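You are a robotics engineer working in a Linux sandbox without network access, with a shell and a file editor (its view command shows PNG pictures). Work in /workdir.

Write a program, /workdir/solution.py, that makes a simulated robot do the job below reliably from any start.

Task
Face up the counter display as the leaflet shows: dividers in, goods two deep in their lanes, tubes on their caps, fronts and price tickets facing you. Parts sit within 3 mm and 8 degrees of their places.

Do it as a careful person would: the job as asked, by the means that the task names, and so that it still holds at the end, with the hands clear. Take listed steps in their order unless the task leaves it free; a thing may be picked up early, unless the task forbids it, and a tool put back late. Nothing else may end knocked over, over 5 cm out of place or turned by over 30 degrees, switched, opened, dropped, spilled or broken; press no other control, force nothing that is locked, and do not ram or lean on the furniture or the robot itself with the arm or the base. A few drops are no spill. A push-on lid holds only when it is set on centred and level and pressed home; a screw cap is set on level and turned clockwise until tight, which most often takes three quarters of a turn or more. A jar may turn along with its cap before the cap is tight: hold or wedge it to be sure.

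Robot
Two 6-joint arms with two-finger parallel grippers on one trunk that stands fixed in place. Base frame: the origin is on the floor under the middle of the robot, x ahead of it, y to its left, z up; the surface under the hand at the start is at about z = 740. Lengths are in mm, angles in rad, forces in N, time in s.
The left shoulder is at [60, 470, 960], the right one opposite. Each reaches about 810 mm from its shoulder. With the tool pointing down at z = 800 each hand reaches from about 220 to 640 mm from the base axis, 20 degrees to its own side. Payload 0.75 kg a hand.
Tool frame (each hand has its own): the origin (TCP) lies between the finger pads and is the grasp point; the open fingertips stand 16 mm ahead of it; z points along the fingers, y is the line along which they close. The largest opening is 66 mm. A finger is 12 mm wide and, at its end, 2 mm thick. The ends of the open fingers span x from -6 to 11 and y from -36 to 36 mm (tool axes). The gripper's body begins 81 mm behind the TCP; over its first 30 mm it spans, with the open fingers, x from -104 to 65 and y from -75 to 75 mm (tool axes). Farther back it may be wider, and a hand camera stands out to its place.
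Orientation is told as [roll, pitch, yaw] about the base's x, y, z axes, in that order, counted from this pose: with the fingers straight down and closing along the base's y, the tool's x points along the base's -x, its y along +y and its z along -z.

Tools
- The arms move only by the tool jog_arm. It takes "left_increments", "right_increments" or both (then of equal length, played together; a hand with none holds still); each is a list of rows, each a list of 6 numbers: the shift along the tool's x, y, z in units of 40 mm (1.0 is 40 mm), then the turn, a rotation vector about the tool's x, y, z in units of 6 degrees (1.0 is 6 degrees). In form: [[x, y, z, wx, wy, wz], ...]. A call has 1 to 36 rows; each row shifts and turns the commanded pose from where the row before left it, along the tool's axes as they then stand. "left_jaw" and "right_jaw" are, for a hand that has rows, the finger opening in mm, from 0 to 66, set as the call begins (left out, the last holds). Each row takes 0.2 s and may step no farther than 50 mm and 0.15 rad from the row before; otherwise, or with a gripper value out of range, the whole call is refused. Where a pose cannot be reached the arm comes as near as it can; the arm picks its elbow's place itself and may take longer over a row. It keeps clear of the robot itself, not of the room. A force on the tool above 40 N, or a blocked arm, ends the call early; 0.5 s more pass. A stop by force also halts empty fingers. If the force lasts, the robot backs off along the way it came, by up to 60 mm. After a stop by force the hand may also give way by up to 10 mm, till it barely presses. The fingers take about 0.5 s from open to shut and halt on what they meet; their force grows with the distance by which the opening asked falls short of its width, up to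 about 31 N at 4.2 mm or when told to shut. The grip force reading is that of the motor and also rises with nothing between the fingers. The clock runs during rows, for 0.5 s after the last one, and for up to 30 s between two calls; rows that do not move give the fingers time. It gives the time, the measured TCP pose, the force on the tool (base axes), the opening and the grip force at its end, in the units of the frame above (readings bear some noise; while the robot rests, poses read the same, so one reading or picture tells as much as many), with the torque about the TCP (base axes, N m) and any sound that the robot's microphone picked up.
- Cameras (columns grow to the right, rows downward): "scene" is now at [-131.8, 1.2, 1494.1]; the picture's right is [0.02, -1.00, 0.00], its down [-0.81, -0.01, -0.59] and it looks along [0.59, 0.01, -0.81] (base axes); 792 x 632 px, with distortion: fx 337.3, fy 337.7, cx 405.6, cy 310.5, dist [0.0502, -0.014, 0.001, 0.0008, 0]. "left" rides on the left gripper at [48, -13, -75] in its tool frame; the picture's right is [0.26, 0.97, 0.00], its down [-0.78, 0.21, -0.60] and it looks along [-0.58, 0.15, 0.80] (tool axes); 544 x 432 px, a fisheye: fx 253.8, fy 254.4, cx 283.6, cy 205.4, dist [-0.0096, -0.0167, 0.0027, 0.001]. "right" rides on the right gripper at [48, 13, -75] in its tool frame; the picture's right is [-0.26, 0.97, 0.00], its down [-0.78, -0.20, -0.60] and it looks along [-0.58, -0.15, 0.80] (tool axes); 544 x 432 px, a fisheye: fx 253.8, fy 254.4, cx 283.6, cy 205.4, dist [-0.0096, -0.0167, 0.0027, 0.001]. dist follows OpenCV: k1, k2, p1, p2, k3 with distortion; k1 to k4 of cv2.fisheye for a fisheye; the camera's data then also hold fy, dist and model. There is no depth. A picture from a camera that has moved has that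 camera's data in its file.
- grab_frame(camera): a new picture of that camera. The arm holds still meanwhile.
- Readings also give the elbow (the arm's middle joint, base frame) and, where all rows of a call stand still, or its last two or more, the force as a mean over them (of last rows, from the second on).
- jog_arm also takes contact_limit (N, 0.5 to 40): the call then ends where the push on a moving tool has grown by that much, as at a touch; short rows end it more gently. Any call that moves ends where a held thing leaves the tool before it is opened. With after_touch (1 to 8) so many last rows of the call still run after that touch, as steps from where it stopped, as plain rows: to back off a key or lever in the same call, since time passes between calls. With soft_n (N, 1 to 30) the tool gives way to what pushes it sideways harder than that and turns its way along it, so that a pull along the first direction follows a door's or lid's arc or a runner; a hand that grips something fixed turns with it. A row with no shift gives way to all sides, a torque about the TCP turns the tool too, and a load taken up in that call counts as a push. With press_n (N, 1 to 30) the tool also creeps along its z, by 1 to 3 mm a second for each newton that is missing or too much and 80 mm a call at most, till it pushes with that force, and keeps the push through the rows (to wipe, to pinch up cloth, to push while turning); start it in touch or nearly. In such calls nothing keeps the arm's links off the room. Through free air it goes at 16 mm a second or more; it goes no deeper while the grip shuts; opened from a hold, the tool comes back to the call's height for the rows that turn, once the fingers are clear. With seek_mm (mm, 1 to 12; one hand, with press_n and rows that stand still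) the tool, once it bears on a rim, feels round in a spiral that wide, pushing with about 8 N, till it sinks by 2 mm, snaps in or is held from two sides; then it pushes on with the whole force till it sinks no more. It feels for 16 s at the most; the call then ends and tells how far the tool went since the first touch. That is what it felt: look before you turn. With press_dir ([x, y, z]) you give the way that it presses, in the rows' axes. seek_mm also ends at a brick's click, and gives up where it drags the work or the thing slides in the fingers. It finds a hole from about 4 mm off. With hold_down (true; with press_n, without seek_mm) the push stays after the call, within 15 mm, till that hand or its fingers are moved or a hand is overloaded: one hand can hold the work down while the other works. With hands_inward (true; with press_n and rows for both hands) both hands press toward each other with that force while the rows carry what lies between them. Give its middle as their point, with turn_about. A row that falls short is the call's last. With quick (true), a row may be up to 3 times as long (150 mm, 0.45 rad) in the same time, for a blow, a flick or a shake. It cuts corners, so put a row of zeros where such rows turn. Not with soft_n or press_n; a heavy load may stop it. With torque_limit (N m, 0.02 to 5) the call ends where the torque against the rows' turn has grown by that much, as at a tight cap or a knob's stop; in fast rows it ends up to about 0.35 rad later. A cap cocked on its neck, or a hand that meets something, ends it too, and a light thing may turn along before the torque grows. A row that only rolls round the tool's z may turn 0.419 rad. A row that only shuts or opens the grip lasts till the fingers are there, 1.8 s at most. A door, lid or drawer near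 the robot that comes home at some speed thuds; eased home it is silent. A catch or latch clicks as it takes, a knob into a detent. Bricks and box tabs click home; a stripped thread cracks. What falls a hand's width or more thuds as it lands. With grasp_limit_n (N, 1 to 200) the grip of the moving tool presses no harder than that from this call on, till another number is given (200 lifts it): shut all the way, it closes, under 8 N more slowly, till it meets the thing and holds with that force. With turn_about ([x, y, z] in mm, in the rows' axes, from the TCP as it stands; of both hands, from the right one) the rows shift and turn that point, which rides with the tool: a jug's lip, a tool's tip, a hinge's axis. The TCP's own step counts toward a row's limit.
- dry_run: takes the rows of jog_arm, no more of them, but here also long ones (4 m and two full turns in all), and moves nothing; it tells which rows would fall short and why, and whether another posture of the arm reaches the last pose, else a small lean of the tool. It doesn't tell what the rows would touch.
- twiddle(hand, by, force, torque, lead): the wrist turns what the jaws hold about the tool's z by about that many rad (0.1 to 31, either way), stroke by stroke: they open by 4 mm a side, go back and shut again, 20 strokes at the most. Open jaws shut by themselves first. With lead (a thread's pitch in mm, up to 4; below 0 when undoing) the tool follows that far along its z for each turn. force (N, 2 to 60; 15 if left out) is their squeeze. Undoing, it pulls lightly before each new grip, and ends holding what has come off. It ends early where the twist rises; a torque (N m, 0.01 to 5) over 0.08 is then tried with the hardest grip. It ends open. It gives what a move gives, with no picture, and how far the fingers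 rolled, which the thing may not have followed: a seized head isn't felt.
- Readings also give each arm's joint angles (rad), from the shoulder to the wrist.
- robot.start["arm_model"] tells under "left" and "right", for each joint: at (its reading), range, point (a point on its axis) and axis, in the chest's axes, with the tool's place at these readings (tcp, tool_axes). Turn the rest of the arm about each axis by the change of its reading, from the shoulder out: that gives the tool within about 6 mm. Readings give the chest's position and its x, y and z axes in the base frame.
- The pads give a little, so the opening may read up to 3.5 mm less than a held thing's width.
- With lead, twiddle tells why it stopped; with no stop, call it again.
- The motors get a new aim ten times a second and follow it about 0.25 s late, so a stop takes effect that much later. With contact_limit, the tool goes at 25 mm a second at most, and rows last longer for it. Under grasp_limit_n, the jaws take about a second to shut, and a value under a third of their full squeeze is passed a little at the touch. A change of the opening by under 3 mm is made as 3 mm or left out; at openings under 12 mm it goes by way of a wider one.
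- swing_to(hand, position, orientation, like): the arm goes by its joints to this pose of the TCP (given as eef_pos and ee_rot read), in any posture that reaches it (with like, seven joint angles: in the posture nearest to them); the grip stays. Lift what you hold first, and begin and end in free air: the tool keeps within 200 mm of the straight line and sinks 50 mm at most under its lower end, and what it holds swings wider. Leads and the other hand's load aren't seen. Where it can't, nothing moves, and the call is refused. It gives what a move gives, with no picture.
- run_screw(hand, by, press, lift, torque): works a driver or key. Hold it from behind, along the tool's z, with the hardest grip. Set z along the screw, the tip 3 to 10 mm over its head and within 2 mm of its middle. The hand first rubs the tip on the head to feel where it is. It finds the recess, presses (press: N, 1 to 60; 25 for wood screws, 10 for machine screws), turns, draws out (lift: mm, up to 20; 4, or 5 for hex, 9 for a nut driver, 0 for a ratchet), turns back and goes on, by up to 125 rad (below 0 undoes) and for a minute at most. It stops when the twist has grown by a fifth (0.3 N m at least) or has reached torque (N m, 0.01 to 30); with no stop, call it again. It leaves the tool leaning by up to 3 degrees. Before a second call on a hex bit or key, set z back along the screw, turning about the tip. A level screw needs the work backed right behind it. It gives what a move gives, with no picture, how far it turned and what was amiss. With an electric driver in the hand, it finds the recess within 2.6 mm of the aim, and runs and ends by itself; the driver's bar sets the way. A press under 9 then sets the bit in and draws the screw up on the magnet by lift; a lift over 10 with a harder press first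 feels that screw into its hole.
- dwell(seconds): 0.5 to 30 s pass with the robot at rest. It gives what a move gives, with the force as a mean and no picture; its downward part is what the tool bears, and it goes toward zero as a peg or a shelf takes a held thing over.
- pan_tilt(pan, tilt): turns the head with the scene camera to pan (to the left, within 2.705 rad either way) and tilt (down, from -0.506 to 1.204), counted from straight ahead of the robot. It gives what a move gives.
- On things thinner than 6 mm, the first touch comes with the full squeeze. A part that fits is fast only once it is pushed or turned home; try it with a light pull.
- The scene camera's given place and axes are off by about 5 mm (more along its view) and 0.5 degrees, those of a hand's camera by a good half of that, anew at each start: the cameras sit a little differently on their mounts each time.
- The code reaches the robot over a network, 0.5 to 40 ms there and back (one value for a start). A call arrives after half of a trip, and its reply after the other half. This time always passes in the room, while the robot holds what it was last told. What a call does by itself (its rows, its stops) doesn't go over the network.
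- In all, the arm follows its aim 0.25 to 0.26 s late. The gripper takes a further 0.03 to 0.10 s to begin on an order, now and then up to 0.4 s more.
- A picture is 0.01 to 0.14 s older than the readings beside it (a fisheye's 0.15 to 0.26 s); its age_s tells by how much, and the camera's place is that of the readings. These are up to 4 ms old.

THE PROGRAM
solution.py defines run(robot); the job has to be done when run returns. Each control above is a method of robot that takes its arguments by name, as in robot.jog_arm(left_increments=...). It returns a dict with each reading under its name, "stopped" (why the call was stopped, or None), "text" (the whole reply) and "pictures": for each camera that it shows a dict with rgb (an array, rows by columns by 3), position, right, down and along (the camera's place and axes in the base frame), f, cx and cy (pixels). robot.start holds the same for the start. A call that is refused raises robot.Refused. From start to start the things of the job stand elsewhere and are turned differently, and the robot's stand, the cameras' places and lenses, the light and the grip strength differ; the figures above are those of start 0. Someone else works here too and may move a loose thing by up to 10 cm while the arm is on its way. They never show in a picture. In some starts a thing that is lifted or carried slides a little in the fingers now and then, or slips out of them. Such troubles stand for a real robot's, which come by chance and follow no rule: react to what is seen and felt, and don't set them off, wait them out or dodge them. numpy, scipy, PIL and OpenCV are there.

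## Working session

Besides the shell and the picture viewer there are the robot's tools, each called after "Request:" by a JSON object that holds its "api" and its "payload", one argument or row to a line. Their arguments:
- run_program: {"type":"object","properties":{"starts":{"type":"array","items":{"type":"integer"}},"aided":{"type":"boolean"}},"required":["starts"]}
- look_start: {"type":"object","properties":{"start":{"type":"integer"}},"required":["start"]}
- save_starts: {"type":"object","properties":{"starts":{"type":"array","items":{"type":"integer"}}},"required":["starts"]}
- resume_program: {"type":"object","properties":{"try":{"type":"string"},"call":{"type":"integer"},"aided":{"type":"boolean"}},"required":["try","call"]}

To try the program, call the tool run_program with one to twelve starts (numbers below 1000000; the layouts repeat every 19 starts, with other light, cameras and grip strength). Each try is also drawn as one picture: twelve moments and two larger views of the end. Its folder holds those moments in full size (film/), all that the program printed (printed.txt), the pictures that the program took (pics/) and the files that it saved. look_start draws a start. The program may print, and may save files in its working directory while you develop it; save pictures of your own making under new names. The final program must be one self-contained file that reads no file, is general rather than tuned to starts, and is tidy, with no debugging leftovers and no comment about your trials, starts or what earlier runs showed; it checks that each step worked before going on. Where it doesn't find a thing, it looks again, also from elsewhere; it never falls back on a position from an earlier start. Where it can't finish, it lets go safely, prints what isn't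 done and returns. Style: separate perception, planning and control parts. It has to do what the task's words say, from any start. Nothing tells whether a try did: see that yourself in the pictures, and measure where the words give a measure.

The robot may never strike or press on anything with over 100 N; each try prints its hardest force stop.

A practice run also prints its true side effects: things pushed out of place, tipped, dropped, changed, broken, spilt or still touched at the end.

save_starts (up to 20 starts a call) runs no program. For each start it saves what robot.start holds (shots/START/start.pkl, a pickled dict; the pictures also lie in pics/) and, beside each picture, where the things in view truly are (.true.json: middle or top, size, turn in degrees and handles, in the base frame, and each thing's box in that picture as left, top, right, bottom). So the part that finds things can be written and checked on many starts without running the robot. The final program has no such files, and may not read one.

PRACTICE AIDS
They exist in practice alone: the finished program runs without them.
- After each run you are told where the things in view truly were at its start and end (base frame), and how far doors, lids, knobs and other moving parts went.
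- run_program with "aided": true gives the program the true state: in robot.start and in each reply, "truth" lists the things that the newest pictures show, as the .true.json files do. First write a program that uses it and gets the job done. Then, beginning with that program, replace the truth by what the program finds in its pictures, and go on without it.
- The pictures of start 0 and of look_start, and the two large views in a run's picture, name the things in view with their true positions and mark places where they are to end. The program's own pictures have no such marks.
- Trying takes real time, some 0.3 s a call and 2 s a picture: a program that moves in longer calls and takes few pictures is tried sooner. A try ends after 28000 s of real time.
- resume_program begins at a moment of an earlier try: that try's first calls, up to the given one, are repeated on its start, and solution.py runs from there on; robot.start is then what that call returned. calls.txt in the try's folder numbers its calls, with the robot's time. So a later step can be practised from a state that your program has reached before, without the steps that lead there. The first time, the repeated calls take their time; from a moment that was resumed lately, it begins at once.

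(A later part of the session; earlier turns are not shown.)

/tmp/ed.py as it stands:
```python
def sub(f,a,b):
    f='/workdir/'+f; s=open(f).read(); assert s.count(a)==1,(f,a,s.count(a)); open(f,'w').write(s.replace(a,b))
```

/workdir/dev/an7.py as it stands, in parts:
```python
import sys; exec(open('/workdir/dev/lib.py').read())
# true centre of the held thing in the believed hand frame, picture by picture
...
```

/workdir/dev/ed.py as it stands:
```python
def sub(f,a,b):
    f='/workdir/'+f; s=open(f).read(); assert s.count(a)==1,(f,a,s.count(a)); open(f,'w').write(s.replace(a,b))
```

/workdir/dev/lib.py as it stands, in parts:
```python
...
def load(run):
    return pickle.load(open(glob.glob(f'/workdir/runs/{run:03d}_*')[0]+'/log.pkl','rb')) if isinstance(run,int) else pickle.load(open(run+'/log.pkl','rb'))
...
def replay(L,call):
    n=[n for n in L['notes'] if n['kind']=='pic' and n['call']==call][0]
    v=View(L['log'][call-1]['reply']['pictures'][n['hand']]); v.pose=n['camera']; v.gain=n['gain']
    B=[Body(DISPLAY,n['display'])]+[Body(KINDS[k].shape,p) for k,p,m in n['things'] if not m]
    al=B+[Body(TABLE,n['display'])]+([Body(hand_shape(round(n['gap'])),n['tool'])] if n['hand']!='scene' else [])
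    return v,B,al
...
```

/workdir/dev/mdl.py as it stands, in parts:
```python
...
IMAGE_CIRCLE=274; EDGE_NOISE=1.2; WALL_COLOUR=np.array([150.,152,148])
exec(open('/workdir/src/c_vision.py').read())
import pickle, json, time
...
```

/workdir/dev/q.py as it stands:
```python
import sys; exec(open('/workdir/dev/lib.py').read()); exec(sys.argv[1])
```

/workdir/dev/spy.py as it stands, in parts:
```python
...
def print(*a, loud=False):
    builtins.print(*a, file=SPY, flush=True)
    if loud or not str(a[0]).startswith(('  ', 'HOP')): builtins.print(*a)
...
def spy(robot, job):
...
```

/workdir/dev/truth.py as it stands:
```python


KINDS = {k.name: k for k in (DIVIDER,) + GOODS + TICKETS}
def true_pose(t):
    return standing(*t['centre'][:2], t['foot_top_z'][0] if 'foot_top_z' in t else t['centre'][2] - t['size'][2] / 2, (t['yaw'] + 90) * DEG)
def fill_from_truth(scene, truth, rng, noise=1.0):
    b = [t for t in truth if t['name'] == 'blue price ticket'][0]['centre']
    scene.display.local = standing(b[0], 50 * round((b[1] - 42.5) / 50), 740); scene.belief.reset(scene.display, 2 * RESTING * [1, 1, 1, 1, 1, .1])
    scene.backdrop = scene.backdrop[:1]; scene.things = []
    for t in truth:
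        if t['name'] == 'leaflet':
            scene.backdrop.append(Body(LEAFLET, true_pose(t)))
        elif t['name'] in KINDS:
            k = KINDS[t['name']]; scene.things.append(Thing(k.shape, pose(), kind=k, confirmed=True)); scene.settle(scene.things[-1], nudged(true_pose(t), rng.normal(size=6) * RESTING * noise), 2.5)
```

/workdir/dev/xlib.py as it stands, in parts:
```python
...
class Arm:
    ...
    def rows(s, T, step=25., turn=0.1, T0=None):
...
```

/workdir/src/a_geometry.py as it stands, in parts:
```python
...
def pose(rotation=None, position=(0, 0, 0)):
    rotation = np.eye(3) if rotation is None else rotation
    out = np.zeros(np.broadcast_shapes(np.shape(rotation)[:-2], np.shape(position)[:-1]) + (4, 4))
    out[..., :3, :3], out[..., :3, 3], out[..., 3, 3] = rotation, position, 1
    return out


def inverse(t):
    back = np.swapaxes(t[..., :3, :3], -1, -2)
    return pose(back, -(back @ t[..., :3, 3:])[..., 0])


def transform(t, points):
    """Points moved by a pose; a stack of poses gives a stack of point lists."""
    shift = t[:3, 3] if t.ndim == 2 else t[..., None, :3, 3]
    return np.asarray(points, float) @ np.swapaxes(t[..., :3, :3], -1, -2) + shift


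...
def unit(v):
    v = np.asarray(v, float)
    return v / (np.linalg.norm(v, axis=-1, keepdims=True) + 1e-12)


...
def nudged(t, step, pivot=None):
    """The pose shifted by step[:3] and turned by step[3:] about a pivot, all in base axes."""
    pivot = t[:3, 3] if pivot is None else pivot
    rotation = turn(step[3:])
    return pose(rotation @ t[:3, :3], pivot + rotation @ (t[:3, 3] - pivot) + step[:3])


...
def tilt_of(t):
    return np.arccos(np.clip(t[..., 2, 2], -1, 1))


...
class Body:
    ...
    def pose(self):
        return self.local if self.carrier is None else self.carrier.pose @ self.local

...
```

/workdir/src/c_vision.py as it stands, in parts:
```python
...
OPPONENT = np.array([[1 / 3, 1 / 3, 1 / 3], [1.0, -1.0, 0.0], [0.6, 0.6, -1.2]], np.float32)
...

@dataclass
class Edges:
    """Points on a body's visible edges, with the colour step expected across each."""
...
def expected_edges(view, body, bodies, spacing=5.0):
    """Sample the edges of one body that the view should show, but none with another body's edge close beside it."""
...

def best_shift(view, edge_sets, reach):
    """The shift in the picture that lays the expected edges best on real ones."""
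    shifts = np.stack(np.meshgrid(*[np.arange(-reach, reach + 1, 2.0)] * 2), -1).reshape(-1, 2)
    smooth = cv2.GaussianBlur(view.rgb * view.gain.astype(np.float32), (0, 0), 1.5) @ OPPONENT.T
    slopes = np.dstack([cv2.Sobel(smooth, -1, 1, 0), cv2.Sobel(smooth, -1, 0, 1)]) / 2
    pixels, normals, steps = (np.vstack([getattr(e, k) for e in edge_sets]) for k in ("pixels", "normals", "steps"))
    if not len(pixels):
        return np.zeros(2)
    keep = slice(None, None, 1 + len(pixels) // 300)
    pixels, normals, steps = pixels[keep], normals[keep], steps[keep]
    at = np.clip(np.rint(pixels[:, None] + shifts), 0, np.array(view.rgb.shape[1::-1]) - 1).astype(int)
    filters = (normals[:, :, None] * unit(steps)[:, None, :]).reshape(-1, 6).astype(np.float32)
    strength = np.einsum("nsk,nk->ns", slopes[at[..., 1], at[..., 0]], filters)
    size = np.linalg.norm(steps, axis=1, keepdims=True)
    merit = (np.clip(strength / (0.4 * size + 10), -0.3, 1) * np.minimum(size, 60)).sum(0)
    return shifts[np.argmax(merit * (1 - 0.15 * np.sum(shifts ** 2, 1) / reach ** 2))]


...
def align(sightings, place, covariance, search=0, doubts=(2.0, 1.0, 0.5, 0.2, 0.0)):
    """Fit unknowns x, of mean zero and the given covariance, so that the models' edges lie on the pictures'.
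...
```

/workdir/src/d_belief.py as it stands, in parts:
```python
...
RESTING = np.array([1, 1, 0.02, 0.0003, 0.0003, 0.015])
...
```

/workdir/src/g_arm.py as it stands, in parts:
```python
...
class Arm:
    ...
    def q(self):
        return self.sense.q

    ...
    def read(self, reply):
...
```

```bash
cd /workdir/dev && python an6.py 017_start{0,2,3,4,5} | sed 's/  */ /g'; cd ..; for s in 0 2 3 4 5; do tail -1 runs/017_start$s/spy.txt; done
```

```text
0 159 n r h 92 tilt 68 az 0 tw 0 L dy -1.1 roll -0.3 | slide -1.7 0.1 | align -1.7 0.6 | vis 0.7 0.3 | post 0.3 -0.3 tilt 1 1.2
0 188 o l h 92 tilt 62 az 105 tw 0 L dy -0.3 roll 0.2 | slide -0.4 -1.6 | align -0.4 -1.9 | vis 0.8 -0.5 | post 0.2 -1.2 tilt 1 1.2
0 416 w l h171 tilt 0 az 90 tw 0 S dy -1.9 roll 0.1 | slide 1.2 0.3 | align 1.2 0.0 | vis 0.9 1.9 | post 0.1 -0.4 tilt 1 1.0
0 445 w r h 92 tilt 56 az 60 tw 0 L dy -0.7 roll 0.3 | slide 1.9 0.2 | align 1.9 -0.2 | vis -1.2 4.6 | post 0.3 -0.4 tilt 2 3.2
0 509 w r h 92 tilt 56 az 60 tw 0 L dy -1.7 roll 0.4 | slide 0.5 1.2 | align 0.5 0.7 | vis 1.3 4.4 | post 0.0 0.3 tilt 1 1.3
0 554 w r h 92 tilt 56 az 60 tw 0 L dy -0.6 roll 0.3 | slide 1.2 1.6 | align 1.2 1.2 | vis 1.2 5.1 | post 0.4 0.7 tilt 2 2.1
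0 598 w r h 92 tilt 56 az 60 tw 0 L dy -1.1 roll -0.0 | slide 0.2 1.1 | align 0.2 1.1 | vis 2.0 3.9 | post 0.4 0.6 tilt 1 1.0
0 633 w r h 92 tilt 56 az 60 tw 0 L dy -0.9 roll 0.2 | slide 0.5 0.7 | align 0.5 0.3 | vis 3.6 3.5 | post 0.4 0.6 tilt 2 2.0
0 672 w r h 92 tilt 56 az 60 tw 0 L dy -1.1 roll 0.2 | slide -1.1 -0.5 | align -1.1 -0.7 | vis 1.4 4.1 | post 0.0 0.6 tilt 2 3.0
2 179 n r h194 tilt 50 az 90 tw 0 L dy 0.3 roll 0.1 | slide 1.4 -0.1 | align 1.4 -0.3 | vis 2.8 -0.0 | post 1.5 -0.2 tilt 1 0.9
2 208 o l h 92 tilt 68 az 105 tw 0 L dy 0.9 roll -0.2 | slide 1.2 -1.3 | align 1.2 -1.0 | vis 5.2 -0.3 | post 6.0 -0.3 tilt 1 0.9
2 239 w l h171 tilt 0 az 90 tw 0 S dy 1.6 roll -0.1 | slide -0.7 -3.6 | align -0.7 -3.5 | vis 0.3 -2.6 | post 0.7 0.1 tilt 1 0.2
2 263 w r h171 tilt 25 az 90 tw 0 L dy 1.4 roll 0.4 | slide 0.2 -1.1 | align 0.2 -2.2 | vis -1.0 -1.0 | post 0.1 -0.7 tilt 1 1.2
2 290 n r h 92 tilt 62 az 15 tw 0 L dy 0.2 roll 0.2 | slide 0.2 -0.3 | align 0.2 -0.6 | vis 1.7 1.1 | post 0.8 -0.1 tilt 1 1.0
2 339 o r h191 tilt 0 az 90 tw 0 S dy 0.9 roll -0.2 | slide -0.7 0.2 | align -0.7 0.7 | vis 0.0 0.1 | post 0.8 1.2 tilt 1 0.6
2 365 o r h 92 tilt 62 az 165 tw 0 L dy 1.8 roll 0.1 | slide -1.5 -1.7 | align -1.5 -1.8 | vis 1.4 -1.2 | post 0.4 -1.0 tilt 0 0.2
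2 449 w r h 92 tilt 56 az 0 tw 0 S dy -0.0 roll -0.0 | slide -1.6 -1.1 | align -1.6 -1.0 | vis 2.1 -0.4 | post 0.1 -1.2 tilt 0 0.9
2 475 w r h171 tilt 25 az 90 tw 0 L dy -0.6 roll -0.1 | slide 0.9 -3.0 | align 0.9 -2.8 | vis 1.3 -2.8 | post 0.7 0.7 tilt 2 1.1
2 504 w r h171 tilt 25 az 90 tw 0 L dy -0.9 roll -0.4 | slide 0.7 0.2 | align 0.7 1.4 | vis 0.8 0.9 | post 0.5 0.6 tilt 1 1.0
4 164 w l h164 tilt 62 az 90 tw -18 S dy 0.5 roll -0.3 | slide -1.7 1.0 | align -1.7 2.0 | vis -3.9 -0.3 | post 0.1 -0.4 tilt 1 1.8
5 145 w r h171 tilt 0 az 90 tw 0 S dy -0.2 roll 0.1 | slide -0.7 1.8 | align -0.7 1.6 | vis 0.4 -0.4 | post 0.8 0.6 tilt 0 0.5
5 167 w r h 92 tilt 62 az 150 tw 0 L dy 0.8 roll -0.1 | slide -3.3 -0.4 | align -3.3 -0.2 | vis 1.3 -1.7 | post 0.2 -0.1 tilt 1 1.7
5 197 w r h 92 tilt 68 az 150 tw 0 L dy 1.3 roll -0.2 | slide 0.4 -0.7 | align 0.4 -0.4 | vis 1.4 -1.6 | post 0.7 -0.7 tilt 1 1.3
5 223 n r h194 tilt 62 az 90 tw 0 S dy 0.2 roll 0.2 | slide 1.3 -1.5 | align 1.3 -2.2 | vis -0.2 2.7 | post 0.1 -0.4 tilt 1 1.7
5 247 n r h 92 tilt 68 az 165 tw 0 L dy 0.2 roll -0.4 | slide -0.7 -0.8 | align -0.7 -0.2 | vis 0.6 -0.5 | post 0.5 -0.7 tilt 1 0.8
5 276 o l h191 tilt 0 az 90 tw 0 S dy 0.3 roll -0.1 | slide 2.3 -0.2 | align 2.3 -0.0 | vis -0.3 2.6 | post 0.5 0.8 tilt 1 1.0
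5 301 o l h 92 tilt 56 az 150 tw 0 L dy -1.3 roll 0.0 | slide 0.2 -0.5 | align 0.2 -0.6 | vis 1.4 -2.5 | post 0.9 -1.1 tilt 1 1.2
5 433 n l h 92 tilt 68 az 180 tw 0 S dy -0.8 roll 0.3 | slide -1.5 0.3 | align -1.5 -0.2 | vis 0.8 -0.1 | post -0.7 -0.2 tilt 0 0.6
5 457 n r h 92 tilt 62 az 165 tw 0 L dy 0.6 roll 0.6 | slide -0.0 -0.1 | align -0.0 -1.1 | vis 1.9 -0.1 | post 0.5 0.2 tilt 1 1.5
5 487 n r h 92 tilt 62 az 0 tw 0 L dy 1.4 roll -0.5 | slide 2.0 -0.3 | align 2.0 0.4 | vis 2.6 0.3 | post 1.2 0.3 tilt 1 0.7
5 514 w l h 92 tilt 56 az 60 tw 0 S dy -0.4 roll 0.1 | slide 1.4 -0.1 | align 1.4 -0.2 | vis 0.7 1.9 | post -0.2 -0.5 tilt 1 1.5
5 542 w r h171 tilt 25 az 90 tw 0 L dy 0.4 roll 0.1 | slide -1.0 0.8 | align -1.0 0.6 | vis -0.9 0.9 | post -0.0 0.4 tilt 0 0.5
5 568 o r h184 tilt 38 az 90 tw 35 S dy -0.5 roll 0.2 | slide -1.2 -9.4 | align -1.2 -10.0 | vis -1.5 -6.4 | post -0.5 1.0 tilt 3 0.7
5 594 o l h184 tilt 74 az 90 tw 0 L dy -1.6 roll 0.3 | slide 5.2 -0.7 | align 5.2 -1.7 | vis 4.2 -0.9 | post 1.2 -0.8 tilt 1 0.6
5 624 o l h184 tilt 86 az 90 tw 0 L dy -1.2 roll 0.4 | slide 0.3 0.5 | align 0.3 -0.7 | vis -2.6 -2.6 | post -0.2 -0.7 tilt 1 0.8
5 650 o l h184 tilt 86 az 90 tw 0 L dy -1.2 roll 0.2 | slide 0.4 0.2 | align 0.4 -0.6 | vis -2.5 -2.4 | post -0.6 0.4 tilt 1 1.2
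5 678 o l h184 tilt 86 az 90 tw 0 L dy -0.8 roll 0.1 | slide 0.8 0.5 | align 0.8 0.1 | vis -1.9 -2.4 | post -0.0 -0.7 tilt 1 1.8
5 704 o l h184 tilt 86 az 90 tw 0 L dy -1.4 roll 0.2 | slide 0.3 0.6 | align 0.3 -0.1 | vis -2.3 -2.2 | post -0.2 0.5 tilt 1 1.3
END calls 861 t 1750 real 1710 cpu 304
END calls 563 t 1130 real 1190 cpu 234
END calls 1296 t 3195 real 2899 cpu 631
END calls 315 t 591 real 562 cpu 97
END calls 735 t 1472 real 1593 cpu 323
```

```bash
cd /workdir && grep -A14 "HOP #208" runs/017_start2/spy.txt | cut -c1-190; cd dev; python q.py "
L=load('/workdir/runs/017_start2'); c=[n['call'] for n in L['notes'] if n['kind']=='pic' and 208<n['call']<=239]; print(c)
pics('/workdir/runs/017_start2',c[-2:],2,1.4)"
```

```text
HOP #208 t=414 orange tube        [492.  98.] -> back of lane 1   ( 194  120    0) l h 92 tilt 68 az 105 lift 56 tw 0 lean 0 cost 5.4
  #214 l d 0.2/0.1 [D82 *ot56] err   3.9  -4.2   0.5 yaw  -0.5 tilt 0/0.0 at 131.5 252.3  -0.1 0.6s
  #216 l d 0.3/0.1 [D88 *ot53] err   3.7  -4.3   0.5 yaw  -0.4 tilt 0/0.0 at 131.3 252.2  -0.0 1.1s
  #221 l d 0.3/0.1 [D88 *ot55] err   1.9  -1.9   1.5 yaw  -1.6 tilt 0/0.7 at 102.6 291.6  74.1 in hand  -1.7  -0.3  -1.6| -1.0  -0.8   0.7 1.1s
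  holds: gap 37.4 (width 36.7) grip 22.3
  #224 l d 0.4/0.1 [D82 *ot47] err   2.2  -3.1   1.8 yaw  -2.6 tilt 1/0.3 at 181.0 163.6 107.1 in hand  -1.5  -0.2  -1.6| -1.6  -0.9   0.9 0.8s
  #226 l d 0.9/0.1 [D94 *ot48] err   1.4  -2.9   0.2 yaw  -2.0 tilt 1/0.6 at 192.6 120.8  41.5 in hand  -1.4  -0.2  -1.6| -1.5  -1.1   0.9 0.9s
  #232 l d 1.1/0.2 [D90 *ot48] err   2.3  -2.7   1.5 yaw  -1.9 tilt 1/0.3 at 194.6 119.5  32.8 in hand  -1.3  -0.1  -1.6| -1.5  -1.3   0.9 0.8s
  #234 l d 0.4/0.1 [D92 *ot47] err   1.6  -3.4   2.3 yaw  -1.9 tilt 1/0.4 at 193.6 119.9  31.6 in hand  -1.3  -0.1  -1.6| -1.6  -1.4   1.0 0.7s
  #237 l d 0.3/0.2 [D84 *ot49] err   1.4   0.9   0.7 yaw  -0.1 tilt 0/0.0 at 193.5 120.6  30.0 1.0s
  #239 l d 0.7/0.1 [D88 *ot63] err   1.3   0.9   0.7 yaw  -0.1 tilt 0/0.0 at 193.4 120.7  30.0 0.8s
  PLACED: off 0.7 mm 2.1 deg
HOP #239 t=475 white tube         [415. 343.] -> spot             ( -66  193  -47) l h171 tilt  0 az  90 lift 30 tw 0 lean 0 cost 9.0
  #242 l d 1.0/0.2 [*wt75] err   2.3  -3.2   0.6 yaw  -1.1 tilt 0/0.0 at  54.0 497.1   0.2 0.1s
  #244 l d 0.6/0.1 [*wt67] err   2.1  -3.2   0.6 yaw  -0.8 tilt 0/0.0 at  53.9 497.1   0.2 0.1s
[214, 216, 221, 224, 226, 232, 234, 237, 239]
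```

View /workdir/v/a.png

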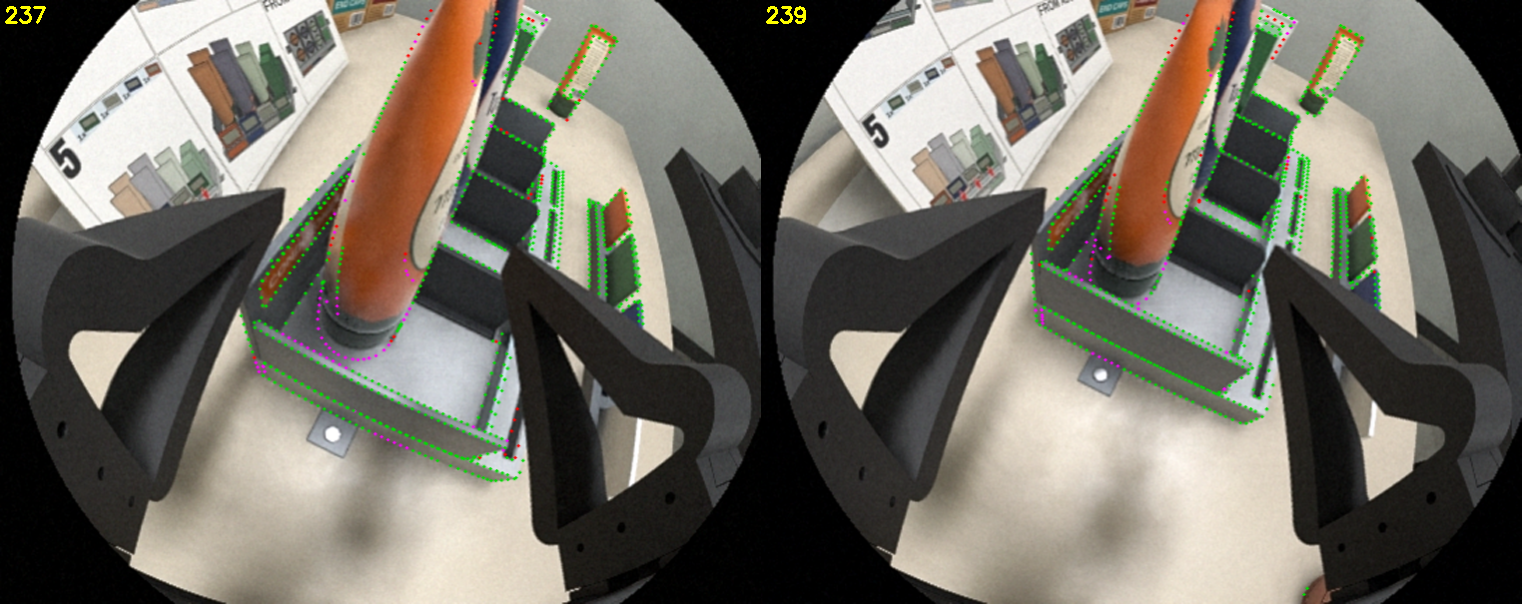

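```bash
cd /workdir && awk '/HOP #188/,/HOP #445/' runs/017_start0/spy.txt | cut -c1-150 | sed 's/  */ /g' | awk 'NR>11' | head -40; echo ...; tail -32 runs/017_start0/spy.txt | cut -c1-170 | sed 's/  */ /g'
```

```text
 PLACED: off 1.2 mm 0.9 deg
HOP #221 t=427 white tube [ 503. -458.] -> spot ( 73 -400 20) r h171 tilt 0 az 90 lift 30 tw 0 lean 0 cost 9.7
 #227 r d 1.0/0.1 [D86] err 3.7 -2.0 -0.1 yaw 2.7 tilt 0/0.0 at 90.3 -407.4 -0.2 [wt LOST] 1.7s
the white tube has moved
 #229 r d 1.4/0.2 [D86] err 3.7 -2.0 -0.1 yaw 2.7 tilt 0/0.0 at 90.3 -407.4 -0.2 0.7s
 #231 r d 0.6/0.2 [D66] err 3.7 -2.0 -0.1 yaw 2.7 tilt 0/0.0 at 90.3 -407.4 -0.2 0.7s
 #234 l d 0.8/0.2 [D86] err 4.3 -3.6 0.1 yaw 143.0 tilt 0/0.0 at 91.0 -409.0 0.0 [wt found] 1.4s
 #237 r d 0.9/0.2 [D74 *wt74] err 4.2 -1.8 0.1 yaw 2.8 tilt 0/0.0 at 90.8 -407.1 0.0 0.4s
 #239 r d 0.1/0.1 [D77 *wt72] err 4.3 -1.8 0.1 yaw 2.0 tilt 0/0.0 at 90.8 -407.2 0.0 0.3s
HOP #239 t=482 white tube [ 503. -458.] -> spot ( 73 -400 20) r h171 tilt 0 az 90 lift 30 tw 0 lean 0 cost 9.7
 #242 r d 0.5/0.1 [D84] err 4.2 -1.8 0.1 yaw 2.2 tilt 0/0.0 at 90.7 -407.2 0.0 [wt LOST] 1.1s
the white tube has moved
 #244 r d 0.2/0.1 [D68 *wt64] err 3.7 -1.8 0.1 yaw -2.5 tilt 0/0.0 at 90.2 -407.2 0.0 [wt found] 1.3s
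 #246 r d 0.2/0.0 [D70 *wt75] err 3.8 -1.9 0.1 yaw -2.1 tilt 0/0.0 at 90.3 -407.2 0.0 0.5s
HOP #246 t=497 white tube [ 503. -458.] -> spot ( 73 -400 20) r h171 tilt 0 az 90 lift 30 tw 0 lean 0 cost 9.7
 #249 r d 0.4/0.1 [D80 *wt51] err 3.5 -2.0 0.1 yaw -2.2 tilt 0/0.0 at 90.0 -407.4 0.0 0.2s
 #251 r d 0.7/0.1 [D80] err 3.3 -2.1 0.1 yaw -2.4 tilt 0/0.0 at 89.8 -407.5 0.0 [wt LOST] 1.2s
the white tube has moved
 #255 l d 0.6/0.1 [D91] err 4.5 -4.1 0.1 yaw -7.0 tilt 0/0.0 at 91.0 -409.5 0.0 [wt found] 1.9s
 #259 r d 0.4/0.2 [D86 *wt64] err 3.8 -1.5 0.1 yaw -5.0 tilt 0/0.0 at 90.3 -406.9 0.0 0.4s
HOP #259 t=527 white tube [ 503. -458.] -> spot ( 73 -400 20) r h171 tilt 0 az 90 lift 30 tw 0 lean 0 cost 9.7
 #262 r d 0.6/0.2 [D81] err 3.4 -1.7 0.1 yaw -3.5 tilt 0/0.0 at 89.9 -407.0 0.0 [wt LOST] 1.2s
the white tube has moved
 #264 r d 0.4/0.1 [D93] err 3.4 -1.7 0.1 yaw -3.5 tilt 0/0.0 at 89.9 -407.0 0.0 0.9s
 #267 l d 1.4/0.2 [D84] err 3.4 -1.7 0.1 yaw -3.5 tilt 0/0.0 at 89.9 -407.0 0.0 0.7s
 #270 r d 0.7/0.1 [D80] err 3.4 -1.7 0.1 yaw -3.5 tilt 0/0.0 at 89.9 -407.0 0.0 0.6s
 #273 l d 0.5/0.1 [] err 3.4 -1.7 0.1 yaw -3.5 tilt 0/0.0 at 89.9 -407.0 0.0 0.5s
 #276 r d 0.3/0.1 [D88] err 3.4 -1.7 0.1 yaw -3.5 tilt 0/0.0 at 89.9 -407.0 0.0 0.5s
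 #278 r d 0.2/0.1 [D85] err 3.4 -1.7 0.1 yaw -3.5 tilt 0/0.0 at 89.8 -407.1 0.0 1.3s
 #280 r d 0.7/0.1 [D88] err 3.4 -1.7 0.1 yaw -3.5 tilt 0/0.0 at 89.8 -407.1 0.1 0.9s
 #282 r d 1.3/0.3 [D85 nt48] err 3.4 -1.7 0.1 yaw -3.5 tilt 0/0.0 at 89.9 -407.0 0.0 0.8s
 #285 l d 1.2/0.2 [D85] err 3.4 -1.7 0.1 yaw -3.5 tilt 0/0.0 at 89.9 -407.0 0.1 0.8s
 #288 r d 0.8/0.2 [D82 *wt55] err 4.3 -2.3 0.0 yaw 3.5 tilt 0/0.0 at 90.7 -407.6 0.0 [wt found] 1.0s
 #290 r d 0.2/0.0 [D87 *wt60] err 4.3 -1.9 0.0 yaw 0.6 tilt 0/0.0 at 90.8 -407.2 0.0 0.4s
HOP #290 t=613 white tube [ 503. -458.] -> spot ( 73 -400 20) r h171 tilt 0 az 90 lift 30 tw 0 lean 0 cost 9.7
 #294 r d 0.1/0.2 [D80] err 4.2 -1.9 0.0 yaw 0.4 tilt 0/0.0 at 90.7 -407.2 -0.0 [wt LOST] 2.0s
the white tube has moved
 #297 l d 1.0/0.2 [D86] err 3.0 -1.1 0.0 yaw -7.0 tilt 0/0.0 at 89.5 -406.5 0.0 [wt found] [wt JUMP 8] 1.6s
 #300 r d 0.6/0.3 [D87 *wt68] err 3.7 -1.6 0.0 yaw -5.4 tilt 0/0.0 at 90.2 -407.0 0.0 1.0s
HOP #300 t=643 white tube [ 503. -458.] -> spot ( 73 -400 20) r h171 tilt 0 az 90 lift 30 tw 0 lean 0 cost 9.7
...
 #791 l d 0.2/0.0 [D92 *gsb97] err 6.2 -0.8 0.7 yaw -0.3 tilt 0/0.2 at 204.3 338.1 -0.5 0.2s
 #795 l d 0.3/0.1 [D90 *gsb98] err 6.5 0.6 -0.3 yaw -0.0 tilt 1/1.2 at 198.5 360.9 76.5 in hand -1.4 0.0 0.8| 0.1 -0.9 -0.1 0.4s
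 holds: gap 48.4 (width 50.0) grip 30.1
 #797 l d 1.0/0.2 [D89 *gsb97] err 6.0 0.4 0.3 yaw -0.6 tilt 1/0.4 at -56.4 282.6 75.2 in hand -1.4 0.0 0.8| 0.1 -1.1 -0.0 0.3s
 #799 l d 1.3/0.2 [D91 *gsb96] err 6.6 2.1 0.2 yaw 0.1 tilt 1/0.6 at -57.7 262.4 14.1 in hand -1.5 0.0 0.8| 0.1 -1.2 -0.0 0.2s
 #801 l d 0.1/0.0 [D90 *gsb96] err 6.4 1.9 0.1 yaw -0.6 tilt 1/0.9 at -53.3 259.8 7.0 in hand -1.5 0.0 0.8| 0.2 -1.2 -0.0 0.1s
 #803 l d 0.6/0.1 [D92 *gsb91] err 5.7 1.7 -1.1 yaw -0.5 tilt 1/0.2 at -56.3 259.6 -0.2 in hand -1.5 0.1 0.9| 0.2 -1.2 -0.0 0.1s
 #806 l d 0.3/0.1 [D91 *gsb96] err 5.4 0.7 0.1 yaw -0.9 tilt 0/0.0 at -57.5 258.4 -0.0 0.2s
 #808 l d 0.7/0.2 [D93 *gsb79] err 5.4 0.5 0.1 yaw -1.0 tilt 0/0.0 at -57.5 258.2 -0.0 0.2s
 #810 l d 0.7/0.1 [D79] err 5.4 0.5 0.1 yaw -1.0 tilt 0/0.0 at -57.5 258.2 -0.0 0.5s
 #813 l d 1.5/0.1 [D83] err 5.4 0.5 0.1 yaw -1.0 tilt 0/0.0 at -57.5 258.2 -0.0 0.7s
 #815 l d 1.2/0.1 [D68 nt16 wt42] err 5.4 0.5 0.1 yaw -1.0 tilt 0/0.0 at -57.5 258.2 -0.0 0.9s
HOP #815 t=1644 green serum box [356. 208.] -> front of lane 4 ( 137 -120 0) r h116 tilt 62 az 0 lift 30 tw 0 lean 0 cost 10.6
 #820 r d 1.2/0.1 [D89 *gsb96] err 5.5 0.6 0.1 yaw -0.8 tilt 0/0.0 at -57.4 258.3 -0.0 0.2s
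 #822 r d 1.3/0.2 [D97 *gsb95] err 5.6 0.9 0.1 yaw -0.7 tilt 0/0.0 at -57.3 258.6 -0.0 0.2s
 #829 r d 1.3/0.2 [D86 *gsb83] err 5.1 1.6 -0.1 yaw -0.2 tilt 0/0.2 at -59.6 211.5 54.8 in hand -3.5 -0.3 1.4| -0.1 -0.5 -0.5 0.3s
 holds: gap 48.4 (width 50.0) grip 30.9
 #832 r d 1.4/0.2 [D75 *gsb86] err 4.5 -0.3 -1.5 yaw -0.0 tilt 0/0.2 at 91.3 -117.9 105.9 in hand -3.6 -0.3 1.4| -0.2 -0.7 -0.5 1.8s
 #834 r d 0.7/0.1 [D81 *gsb76 gsb21] err 4.4 -0.4 -1.2 yaw -0.2 tilt 0/0.4 at 138.7 -121.5 46.0 in hand -3.7 -0.4 1.5| -0.3 -0.7 -0.6 1.8s
 #837 r d 0.5/0.1 [D69 *gsb80] err 5.2 -0.1 -0.1 yaw -0.2 tilt 1/0.5 at 138.1 -119.0 34.1 in hand -3.7 -0.4 1.5| -0.3 -0.7 -0.6 1.0s
 #839 r d 0.2/0.1 [D68 *gsb85] err 5.6 -0.0 0.0 yaw -0.1 tilt 0/0.1 at 137.4 -119.6 29.2 in hand -3.7 -0.4 1.5| -0.3 -0.7 -0.6 0.8s
 #842 r d 0.5/0.1 [D77 *gsb82] err 4.6 -0.2 0.9 yaw -0.1 tilt 0/0.0 at 136.3 -119.7 30.0 1.4s
 #844 r d 0.3/0.1 [D76 *gsb81] err 4.5 -0.3 0.9 yaw -0.2 tilt 0/0.0 at 136.2 -119.8 30.0 1.1s
 PLACED: off 0.6 mm 0.2 deg
 #847 r d 0.7/0.1 [D75] err 4.5 -0.3 0.9 yaw -0.2 tilt 0/0.0 at 136.2 -119.8 30.0 0.6s
 #849 r d 0.3/0.1 [D74 ot48] err 4.5 -0.3 0.9 yaw -0.2 tilt 0/0.0 at 136.2 -119.8 30.0 0.7s
 #851 r d 1.2/0.1 [D92 nt49] err 4.5 -0.3 0.9 yaw -0.2 tilt 0/0.0 at 136.2 -119.8 30.0 0.8s
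HOP #851 t=1720 orange tube [ 610. -462.] -> front of lane 1 ( 137 120 0) r h 92 tilt 62 az 30 lift 30 tw 0 lean 0 cost 34.3
 #856 r d 0.7/0.1 [D72 *ot80] err 4.3 -2.3 0.0 yaw 0.2 tilt 0/0.1 at 198.9 -410.5 -0.6 0.3s
 #858 r d 0.5/0.1 [D68 *ot72] err 4.3 -2.3 0.0 yaw 0.0 tilt 0/0.1 at 198.9 -410.4 -0.6 0.3s
Not done: the fingers did not close on the orange tube
END calls 861 t 1750 real 1710 cpu 304
```

```bash
cd /workdir/dev; python q.py "
L=load('/workdir/runs/017_start0'); ims=[]
for c in (227,249,251,234):
    n=[n for n in L['notes'] if n['kind']=='pic' and n['call']==c][0]; n['things']=[(k,p,False) for k,p,m in n['things']]
    v,B,al=replay(L,c); ims.append(show(v,B[1:],al,1.3))
tile(ims,'a.png',2)"
```

```text
(no output)
```

View /workdir/v/a.png

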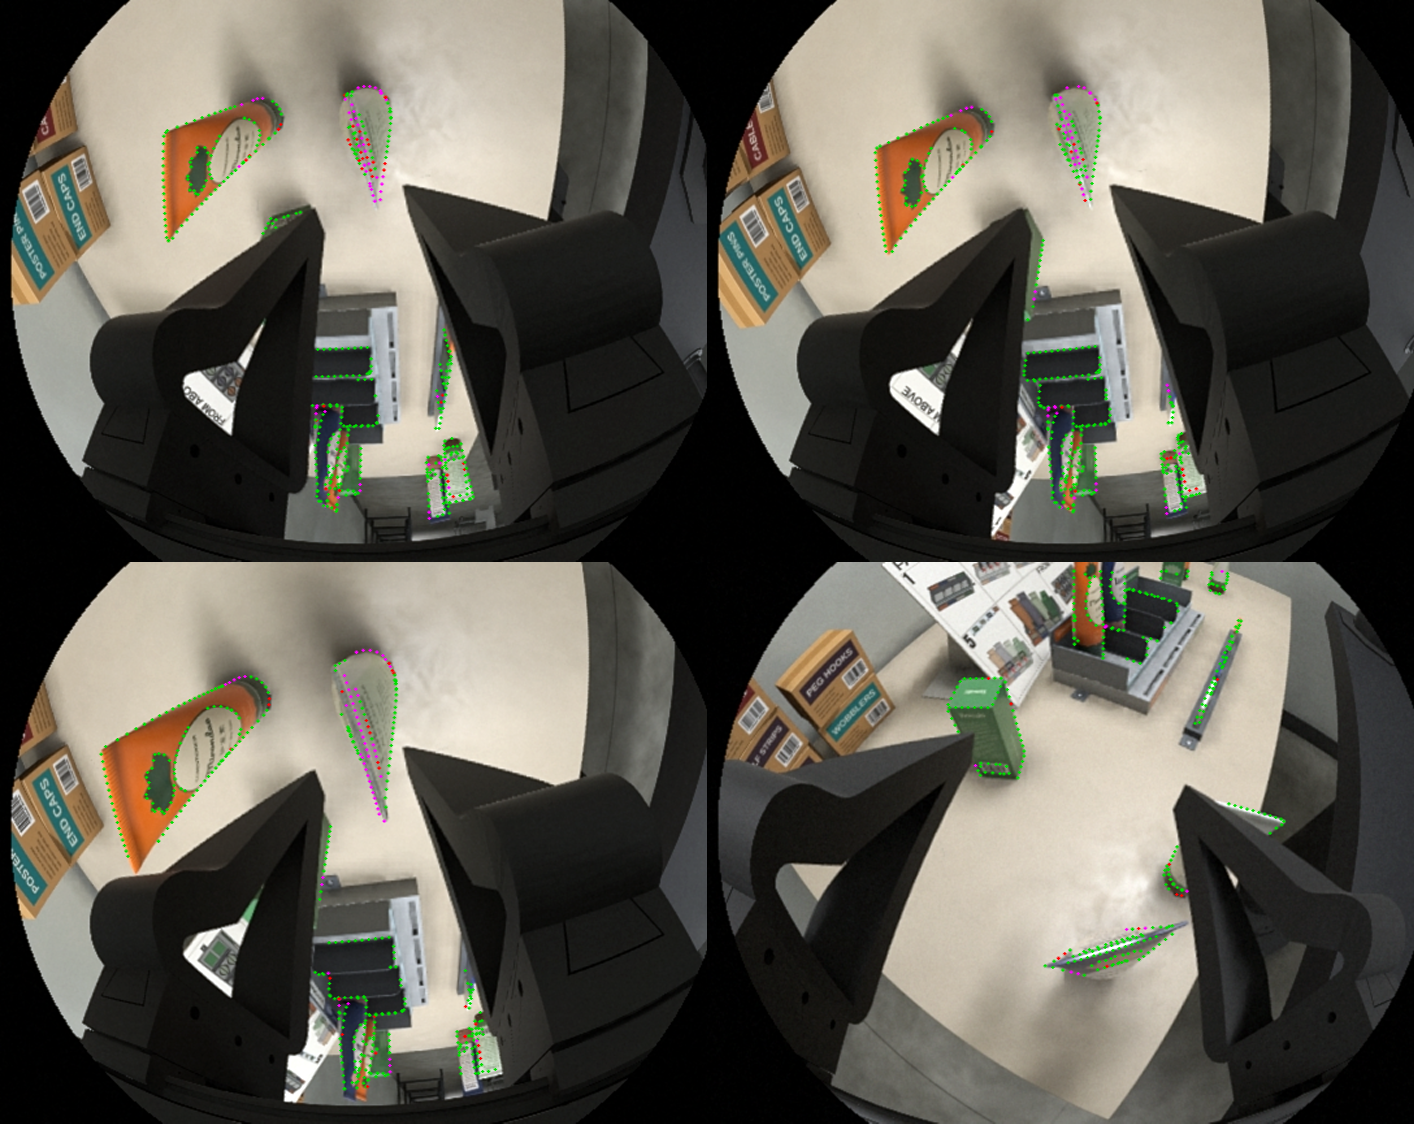

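```bash
cd /workdir && python - <<'EOF'
import re,numpy as np
for s in (0,2,3,4,5):
    cur=None;rows=[]
    def flush():
        if cur and len(rows)>1 and 'tube' not in cur:
            r=np.array(rows); d=np.abs(r-r[0]).max(0)
            if d[:3].max()>1.2 or d[3:].max()>1.2 or np.abs(r[0,:3]).max()>4 or np.abs(r[0,3:]).max()>3: print(s,cur[:40],cur[cur.find(')')+1:][:22],r[0],r[-1])
    for l in open(f'runs/017_start{s}/spy.txt'):
        if l.startswith('HOP'): flush(); cur=l.strip(); rows=[]
        m=re.search(r'in hand (.*)\|(.*?) (\[.*)?\S+s$',l)
        if m: rows.append([float(x) for x in re.findall(r'-?\d+\.\d',m.group(1)+' '+m.group(2))][:6])
    flush()
EOF
cd dev; python q.py "calls('/workdir/runs/017_start5',728,735); L=load('/workdir/runs/017_start5'); print(L['log'][-1]['reply']['text'][:900]); print(len(L['log'][-1]['kw']['left_increments']))"
```

```text
5 HOP #75 t=155 lane divider       [356.    r h 47 tilt 30 az   0 [-0.8 -0.   0.5  0.  -0.5 -0. ] [-2.6 -0.2  4.7 -0.3 -0.4 -0.3]
728 jog_a l 4 28.0 pos  557.4   65.9  974.1 rot   12.8   87.7  104.4 F   -1.0    1.0   -1.3 gap 28.2 0.0  
729 jog_a l 5  pos  561.5   70.6  969.1 rot   39.5   87.6  130.4 F    2.9   -0.3   -0.2 gap 28.2 0.1  
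730 pic
731 jog_a l 10  pos  560.5   16.6  966.8 rot   46.0   87.7  136.8 F    0.6   -0.2   -1.4 gap 28.2 0.1  
732 pic
733 jog_a l 8  pos  558.8  -18.9  963.1 rot   48.9   87.5  139.0 F   -5.0    3.6   -0.8 gap 28.2 0.1  
734 jog_a l 4 0.0 pos  558.8  -18.9  963.3 rot   46.5   87.6  136.5 F   -4.9    2.9   -0.2 gap 4.5 32.6  
735 jog_a l 18  pos  558.3  -18.8 1016.1 rot   46.7   88.6  136.6 F   -0.2   -0.7   -0.1 gap 0.0 24.8 stopped in row 8 (left hand): the held thing left the tool; the commanded pose is now the measured one 
t: 1471.7
left_eef_pos: [558.3, -18.8, 1016.1]
left_ee_rot: [0.815, 1.547, 2.384]
left_force: [-0.2, -0.7, -0.1]
left_moment: [-0.04, 0.02, 0.05]
left_finger_gap: 0.0
left_grasp_force: 24.8
left_joint angles: [0.525, 0.981, 0.0, 0.785, 1.663, 1.056, 1.372]
left_elbow: [304.0, 327.9, 1078.0]
right_eef_pos: [252.9, -604.4, 1131.4]
right_ee_rot: [0.052, -0.34, -0.661]
right_force: [0.0, 0.3, -1.4]
right_moment: [0.0, 0.0, -0.02]
right_finger_gap: 28.3
right_grasp_force: 0.1
right_joint angles: [-0.649, -0.604, 0.0, 1.909, 0.049, 1.496, 0.009]
right_elbow: [-36.9, -396.8, 1240.9]
left joints allow a turn about the tool's z of: [4.363, -1.571]
chest position: [-0.0, -0.1, 960.1]
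chest axes: [[1.0, 0.0, 0.0], [0.0, 1.0, 0.0], [0.0, 0.0, 1.0]]
head pan, tilt: [0.002, 0.899]
stopped in row 8 (left hand): the held thing left the tool; the commanded pose is now the measured one
18
```

```bash
cd /workdir/dev; tail -12 ../runs/017_start4/spy.txt | cut -c1-170 | sed 's/  */ /g'; python q.py "
L=load('/workdir/runs/017_start4'); z=0
for i in range(262,len(L['log'])+1):
    e=L['log'][i-1]
    if e['name']=='grab_frame': print(i,'pic'); continue
    r=e['reply']; R=read_pose(r,'left')[:3,:3]; d=R@np.sum(np.array(e['kw'].get('left_increments',[[0]*6]))[:,:3],0)*40; z+=d[2]
    if i<282 or i%6==0: print(i,'cmd z %.1f'%z,'z %.1f'%r['left_eef_pos'][2],fm(r['left_force']))
F=[]
for s in (0,2,3,5):
    L=load('/workdir/runs/017_start%d'%s)
    for e in L['log']:
        for h in SIDES:
            if h+'_increments' in e['kw']: F.append(e['reply'][h+'_force'])
F=np.array(F); print(len(F),F.mean(0),F.std(0)); print(np.percentile(F,[0.2,1,5,95,99,99.8],axis=0).T)
"
```

```text
 #273 l d 0.3/0.1 [D78 *wt60] err 9.8 2.4 6.0 yaw -6.6 tilt 0/0.8 at 195.6 -40.9 35.5 in hand 2.3 -1.2 -6.6| -5.7 1.6 2.9 0.6s
 #275 l d 0.2/0.0 [D81 *wt63] err 9.1 2.4 5.8 yaw -6.5 tilt 0/1.3 at 196.3 -42.4 35.3 in hand 2.4 -1.3 -6.5| -5.7 1.5 2.9 0.6s
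 #285 l d 0.1/0.0 [D80 *wt62] err 9.9 2.2 6.4 yaw -6.7 tilt 1/0.4 at 195.1 -41.9 35.9 in hand 2.4 -1.3 -6.6| -5.7 1.5 2.8 0.5s
 #289 l d 0.2/0.0 [D77 *wt62] err 9.4 2.2 6.3 yaw -5.8 tilt 1/0.8 at 195.2 -40.9 35.9 in hand 2.3 -1.3 -6.8| -5.8 1.6 2.8 0.6s
 #291 l d 0.1/0.0 [D80 *wt62] err 8.9 2.4 6.3 yaw -5.7 tilt 0/0.6 at 195.5 -40.8 35.9 in hand 2.3 -1.4 -6.9| -5.8 1.7 2.7 0.6s
 #301 l d 0.3/0.0 [D79 *wt61] err 9.4 2.1 6.1 yaw -6.7 tilt 0/0.8 at 195.5 -41.1 35.6 in hand 2.3 -1.4 -6.9| -5.8 1.7 2.7 0.7s
 #303 l d 0.0/0.0 [D79 *wt64] err 9.6 2.9 6.0 yaw -5.7 tilt 0/0.8 at 195.4 -41.4 35.5 in hand 2.3 -1.4 -6.9| -5.8 1.8 2.6 0.7s
 #312 l d 0.2/0.0 [D78 *wt63] err 9.2 1.9 6.0 yaw -6.0 tilt 0/0.8 at 194.8 -40.9 35.5 in hand 2.4 -1.5 -6.9| -5.9 1.8 2.4 1.3s
 #314 l d 0.1/0.0 [D81 *wt64] err 9.7 1.7 6.2 yaw -6.2 tilt 1/1.0 at 195.5 -42.4 35.7 in hand 2.5 -1.5 -6.9| -6.0 1.7 2.3 0.8s
STOPPED 315 jog_arm stopped in row 1 (left hand): the force on the tool passed its limit at 48 N (the readings are from after the stop); the commanded pose is now the mea
Not done: the left arm was stopped: stopped in row 1 (left hand): the force on the tool passed its limit at 48 N (the readings are from after the stop); the commanded pos
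END calls 315 t 591 real 562 cpu 97
262 cmd z -112.8 z 939.6   -3.8    1.1   -2.8
263 pic
264 cmd z -184.9 z 867.9    3.1   -1.7   -1.6
265 pic
266 cmd z -193.2 z 860.6   -3.1    1.1   -0.4
267 cmd z -195.3 z 860.1   -5.6    2.6   -0.8
268 cmd z -197.0 z 859.8    4.1   -2.3    0.5
269 cmd z -198.0 z 859.7   -2.3    0.2    1.3
270 cmd z -199.4 z 860.0    1.9   -0.3   -0.7
271 cmd z -200.9 z 859.9    3.7   -3.0   -0.3
272 cmd z -202.4 z 859.8   -3.1    1.0    2.8
273 pic
274 cmd z -210.9 z 859.5    2.8    0.1    8.9
275 pic
276 cmd z -202.8 z 860.0   -3.4    0.4    2.5
277 cmd z -204.8 z 860.1   -3.8    1.3    3.5
278 cmd z -206.8 z 860.1    3.5   -0.6    3.3
279 cmd z -208.9 z 859.9    1.8   -1.3    5.3
280 cmd z -210.8 z 859.9   -0.5   -0.1    6.9
281 cmd z -212.6 z 860.1    0.2   -1.2    8.2
282 cmd z -214.7 z 860.1   -1.8    1.1    8.0
285 pic
288 cmd z -224.6 z 859.8    7.1   -3.2   12.0
289 pic
291 pic
294 cmd z -230.3 z 859.9    5.7   -0.6   12.2
300 cmd z -242.0 z 859.8    0.0   -0.9   19.4
301 pic
303 pic
306 cmd z -235.9 z 859.7   -4.5    3.6   16.2
312 pic
314 pic
2241 [ 0.16  0.   -0.54] [2.34 1.82 1.61]
[[-8.   -6.06 -4.    4.    6.26  8.75]
 [-7.41 -5.4  -2.9   2.9   5.3   7.35]
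 [-4.4  -3.66 -2.9   1.8   4.66  8.05]]
```

```bash
cd /workdir && python - <<'EOF'
exec(open('dev/ed.py').read())
s=open('src/c_vision.py').read()
a=s.index('def best_shift'); b=s.index('@dataclass\nclass Fit')
new='''def edge_merit(view, pixels, normals, steps):
    """How well edges would lie on real ones, for each of several trial sets of their pixels."""
    smooth = cv2.GaussianBlur(view.rgb * view.gain.astype(np.float32), (0, 0), 1.5) @ OPPONENT.T
    slopes = np.dstack([cv2.Sobel(smooth, -1, 1, 0), cv2.Sobel(smooth, -1, 0, 1)]) / 2
    at = np.clip(np.rint(pixels), 0, np.array(view.rgb.shape[1::-1]) - 1).astype(int)
    filters = (normals[:, :, None] * unit(steps)[:, None, :]).reshape(-1, 6).astype(np.float32)
    strength = np.einsum("snk,nk->sn", slopes[at[..., 1], at[..., 0]], filters)
    size = np.linalg.norm(steps, axis=1)
    return np.clip(strength / (0.4 * size + 10), -0.3, 1) @ np.minimum(size, 60)


def best_shift(view, edge_sets, reach):
    """The shift in the picture that lays the expected edges best on real ones."""
    shifts = np.stack(np.meshgrid(*[np.arange(-reach, reach + 1, 2.0)] * 2), -1).reshape(-1, 2)
    parts = [np.vstack([getattr(e, k) for e in edge_sets]) for k in ("pixels", "normals", "steps")]
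    pixels, normals, steps = (part[::1 + len(part) // 300] for part in parts)
    merit = edge_merit(view, pixels + shifts[:, None], normals, steps)
    return shifts[np.argmax(merit * (1 - 0.15 * np.sum(shifts ** 2, 1) / reach ** 2))]


def best_step(view, edges, modes):
    """Of many random steps of a body, mixed from some ways to move, the one that lays its edges best on real ones."""
    body, keep = edges.body, slice(None, None, 1 + len(edges.points) // 200)
    mixes = np.random.default_rng(0).uniform(-1, 1, (4000, 6))
    steps = mixes @ modes.T
    poses = pose(Rotation.from_rotvec(steps[:, 3:]).as_matrix() @ body.local[:3, :3], body.local[:3, 3] + steps[:, :3])
    points = transform(body.pose @ inverse(body.local) @ poses, edges.points[keep])
    return steps[np.argmax(edge_merit(view, view.pixels(points), edges.normals[keep], edges.steps[keep]))]


'''
open('src/c_vision.py','w').write(s[:a]+new+s[b:])
EOF
cat > dev/an8.py <<'EOF'
import sys; exec(open('/workdir/dev/lib.py').read())
# support of present and absent things after a wide refit; error after displacing the start
rng=np.random.default_rng(1)
def refit(v,b,al,span):
    origin=b.local; modes=np.diag(RESTING)*span*[1,1,0,0,0,.8]; e=expected_edges(v,b,al)
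    if len(e.points)<20: return None
    start=nudged(origin,best_step(v,e,modes))
    def place(x): b.local=nudged(start,x)
    f=align([(v,[b],al)],place,np.diag((2*RESTING)**2)); return f.support[b],f.count[b]
def plain(v,b,al):
    start=b.local
    def place(x): b.local=nudged(start,x)
    f=align([(v,[b],al)],place,np.diag((1.5*RESTING)**2)); return f.support[b],f.count[b]
R=[]
for run in sys.argv[1:]:
    L=load('/workdir/runs/'+run); P=[n for n in L['notes'] if n['kind']=='pic' and n['hand']!='scene']
    for n in [P[i] for i in rng.choice(len(P),22,replace=False)]:
        v,B,al=replay(L,n['call'])
        C=[b for b in B[1:] if np.linalg.norm(b.centre-v.pose[:3,3])<420 and tilt_of(b.pose)<.004 and len(expected_edges(v,b,al).points)>=25]
        for b in C[:3]:
            name=[k for k in KINDS if KINDS[k].shape is b.shape][0]
            if 'ticket' in name: continue
            o=b.local; s0=plain(v,b,al); p0=b.local
            b.local=nudged(p0,np.r_[rng.uniform(-8,8,2),0,0,0,rng.uniform(-.08,.08)]); s1=refit(v,b,al,12); d=np.linalg.norm(b.local[:2,3]-p0[:2,3])
            a=rng.uniform(0,6.3); b.local=nudged(p0,np.r_[np.array([np.cos(a),np.sin(a)])*rng.uniform(35,100),0,0,0,0]); keep=b.local
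            s2=plain(v,b,al) if len(expected_edges(v,b,al).points)>=20 else None; b.local=keep; s3=refit(v,b,al,12); b.local=o
            if s1 and s2 and s3: R.append((name,s0[0],s1[0],d,s2[0],s3[0],s0[1]))
for name in sorted({r[0] for r in R}):
    A=np.array([r[1:] for r in R if r[0]==name]); q=lambda k,p:np.percentile(A[:,k],p)
    print('%-16s n=%d present'%(name,len(A)),q(0,[0,5,25,50]),'refit',q(1,[0,5,25,50]),'d',q(2,[50,75,90,100]),'absent',q(3,[50,90,100]),'absent refit',q(4,[50,90,100]))
EOF
cd dev; time python an8.py 017_start{0,2,5}
```

```text
green serum box  n=20 present [0.67 0.71 0.82 0.88] refit [0.65 0.72 0.82 0.9 ] d [0.11 0.33 1.41 2.52] absent [0.04 0.12 0.21] absent refit [0.11 0.27 0.48]
lane divider     n=3 present [0.71 0.72 0.74 0.77] refit [0.71 0.71 0.74 0.77] d [0.01 0.56 0.9  1.12] absent [0.06 0.41 0.5 ] absent refit [0.17 0.44 0.51]
navy tube        n=35 present [0.52 0.67 0.78 0.84] refit [0.   0.64 0.72 0.8 ] d [ 0.24  1.62  5.1  13.22] absent [0.12 0.29 0.7 ] absent refit [0.2  0.4  0.81]
orange tube      n=30 present [0.09 0.57 0.71 0.79] refit [0.52 0.56 0.66 0.75] d [0.52 2.12 2.48 8.45] absent [0.06 0.28 0.4 ] absent refit [0.13 0.34 0.66]
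white tube       n=17 present [0.31 0.49 0.67 0.8 ] refit [0.22 0.5  0.65 0.8 ] d [ 0.4   1.14  3.45 18.62] absent [0.14 0.18 0.25] absent refit [0.21 0.31 0.56]
real	0m36.090s
user	1m8.329s
sys	0m1.049s
```

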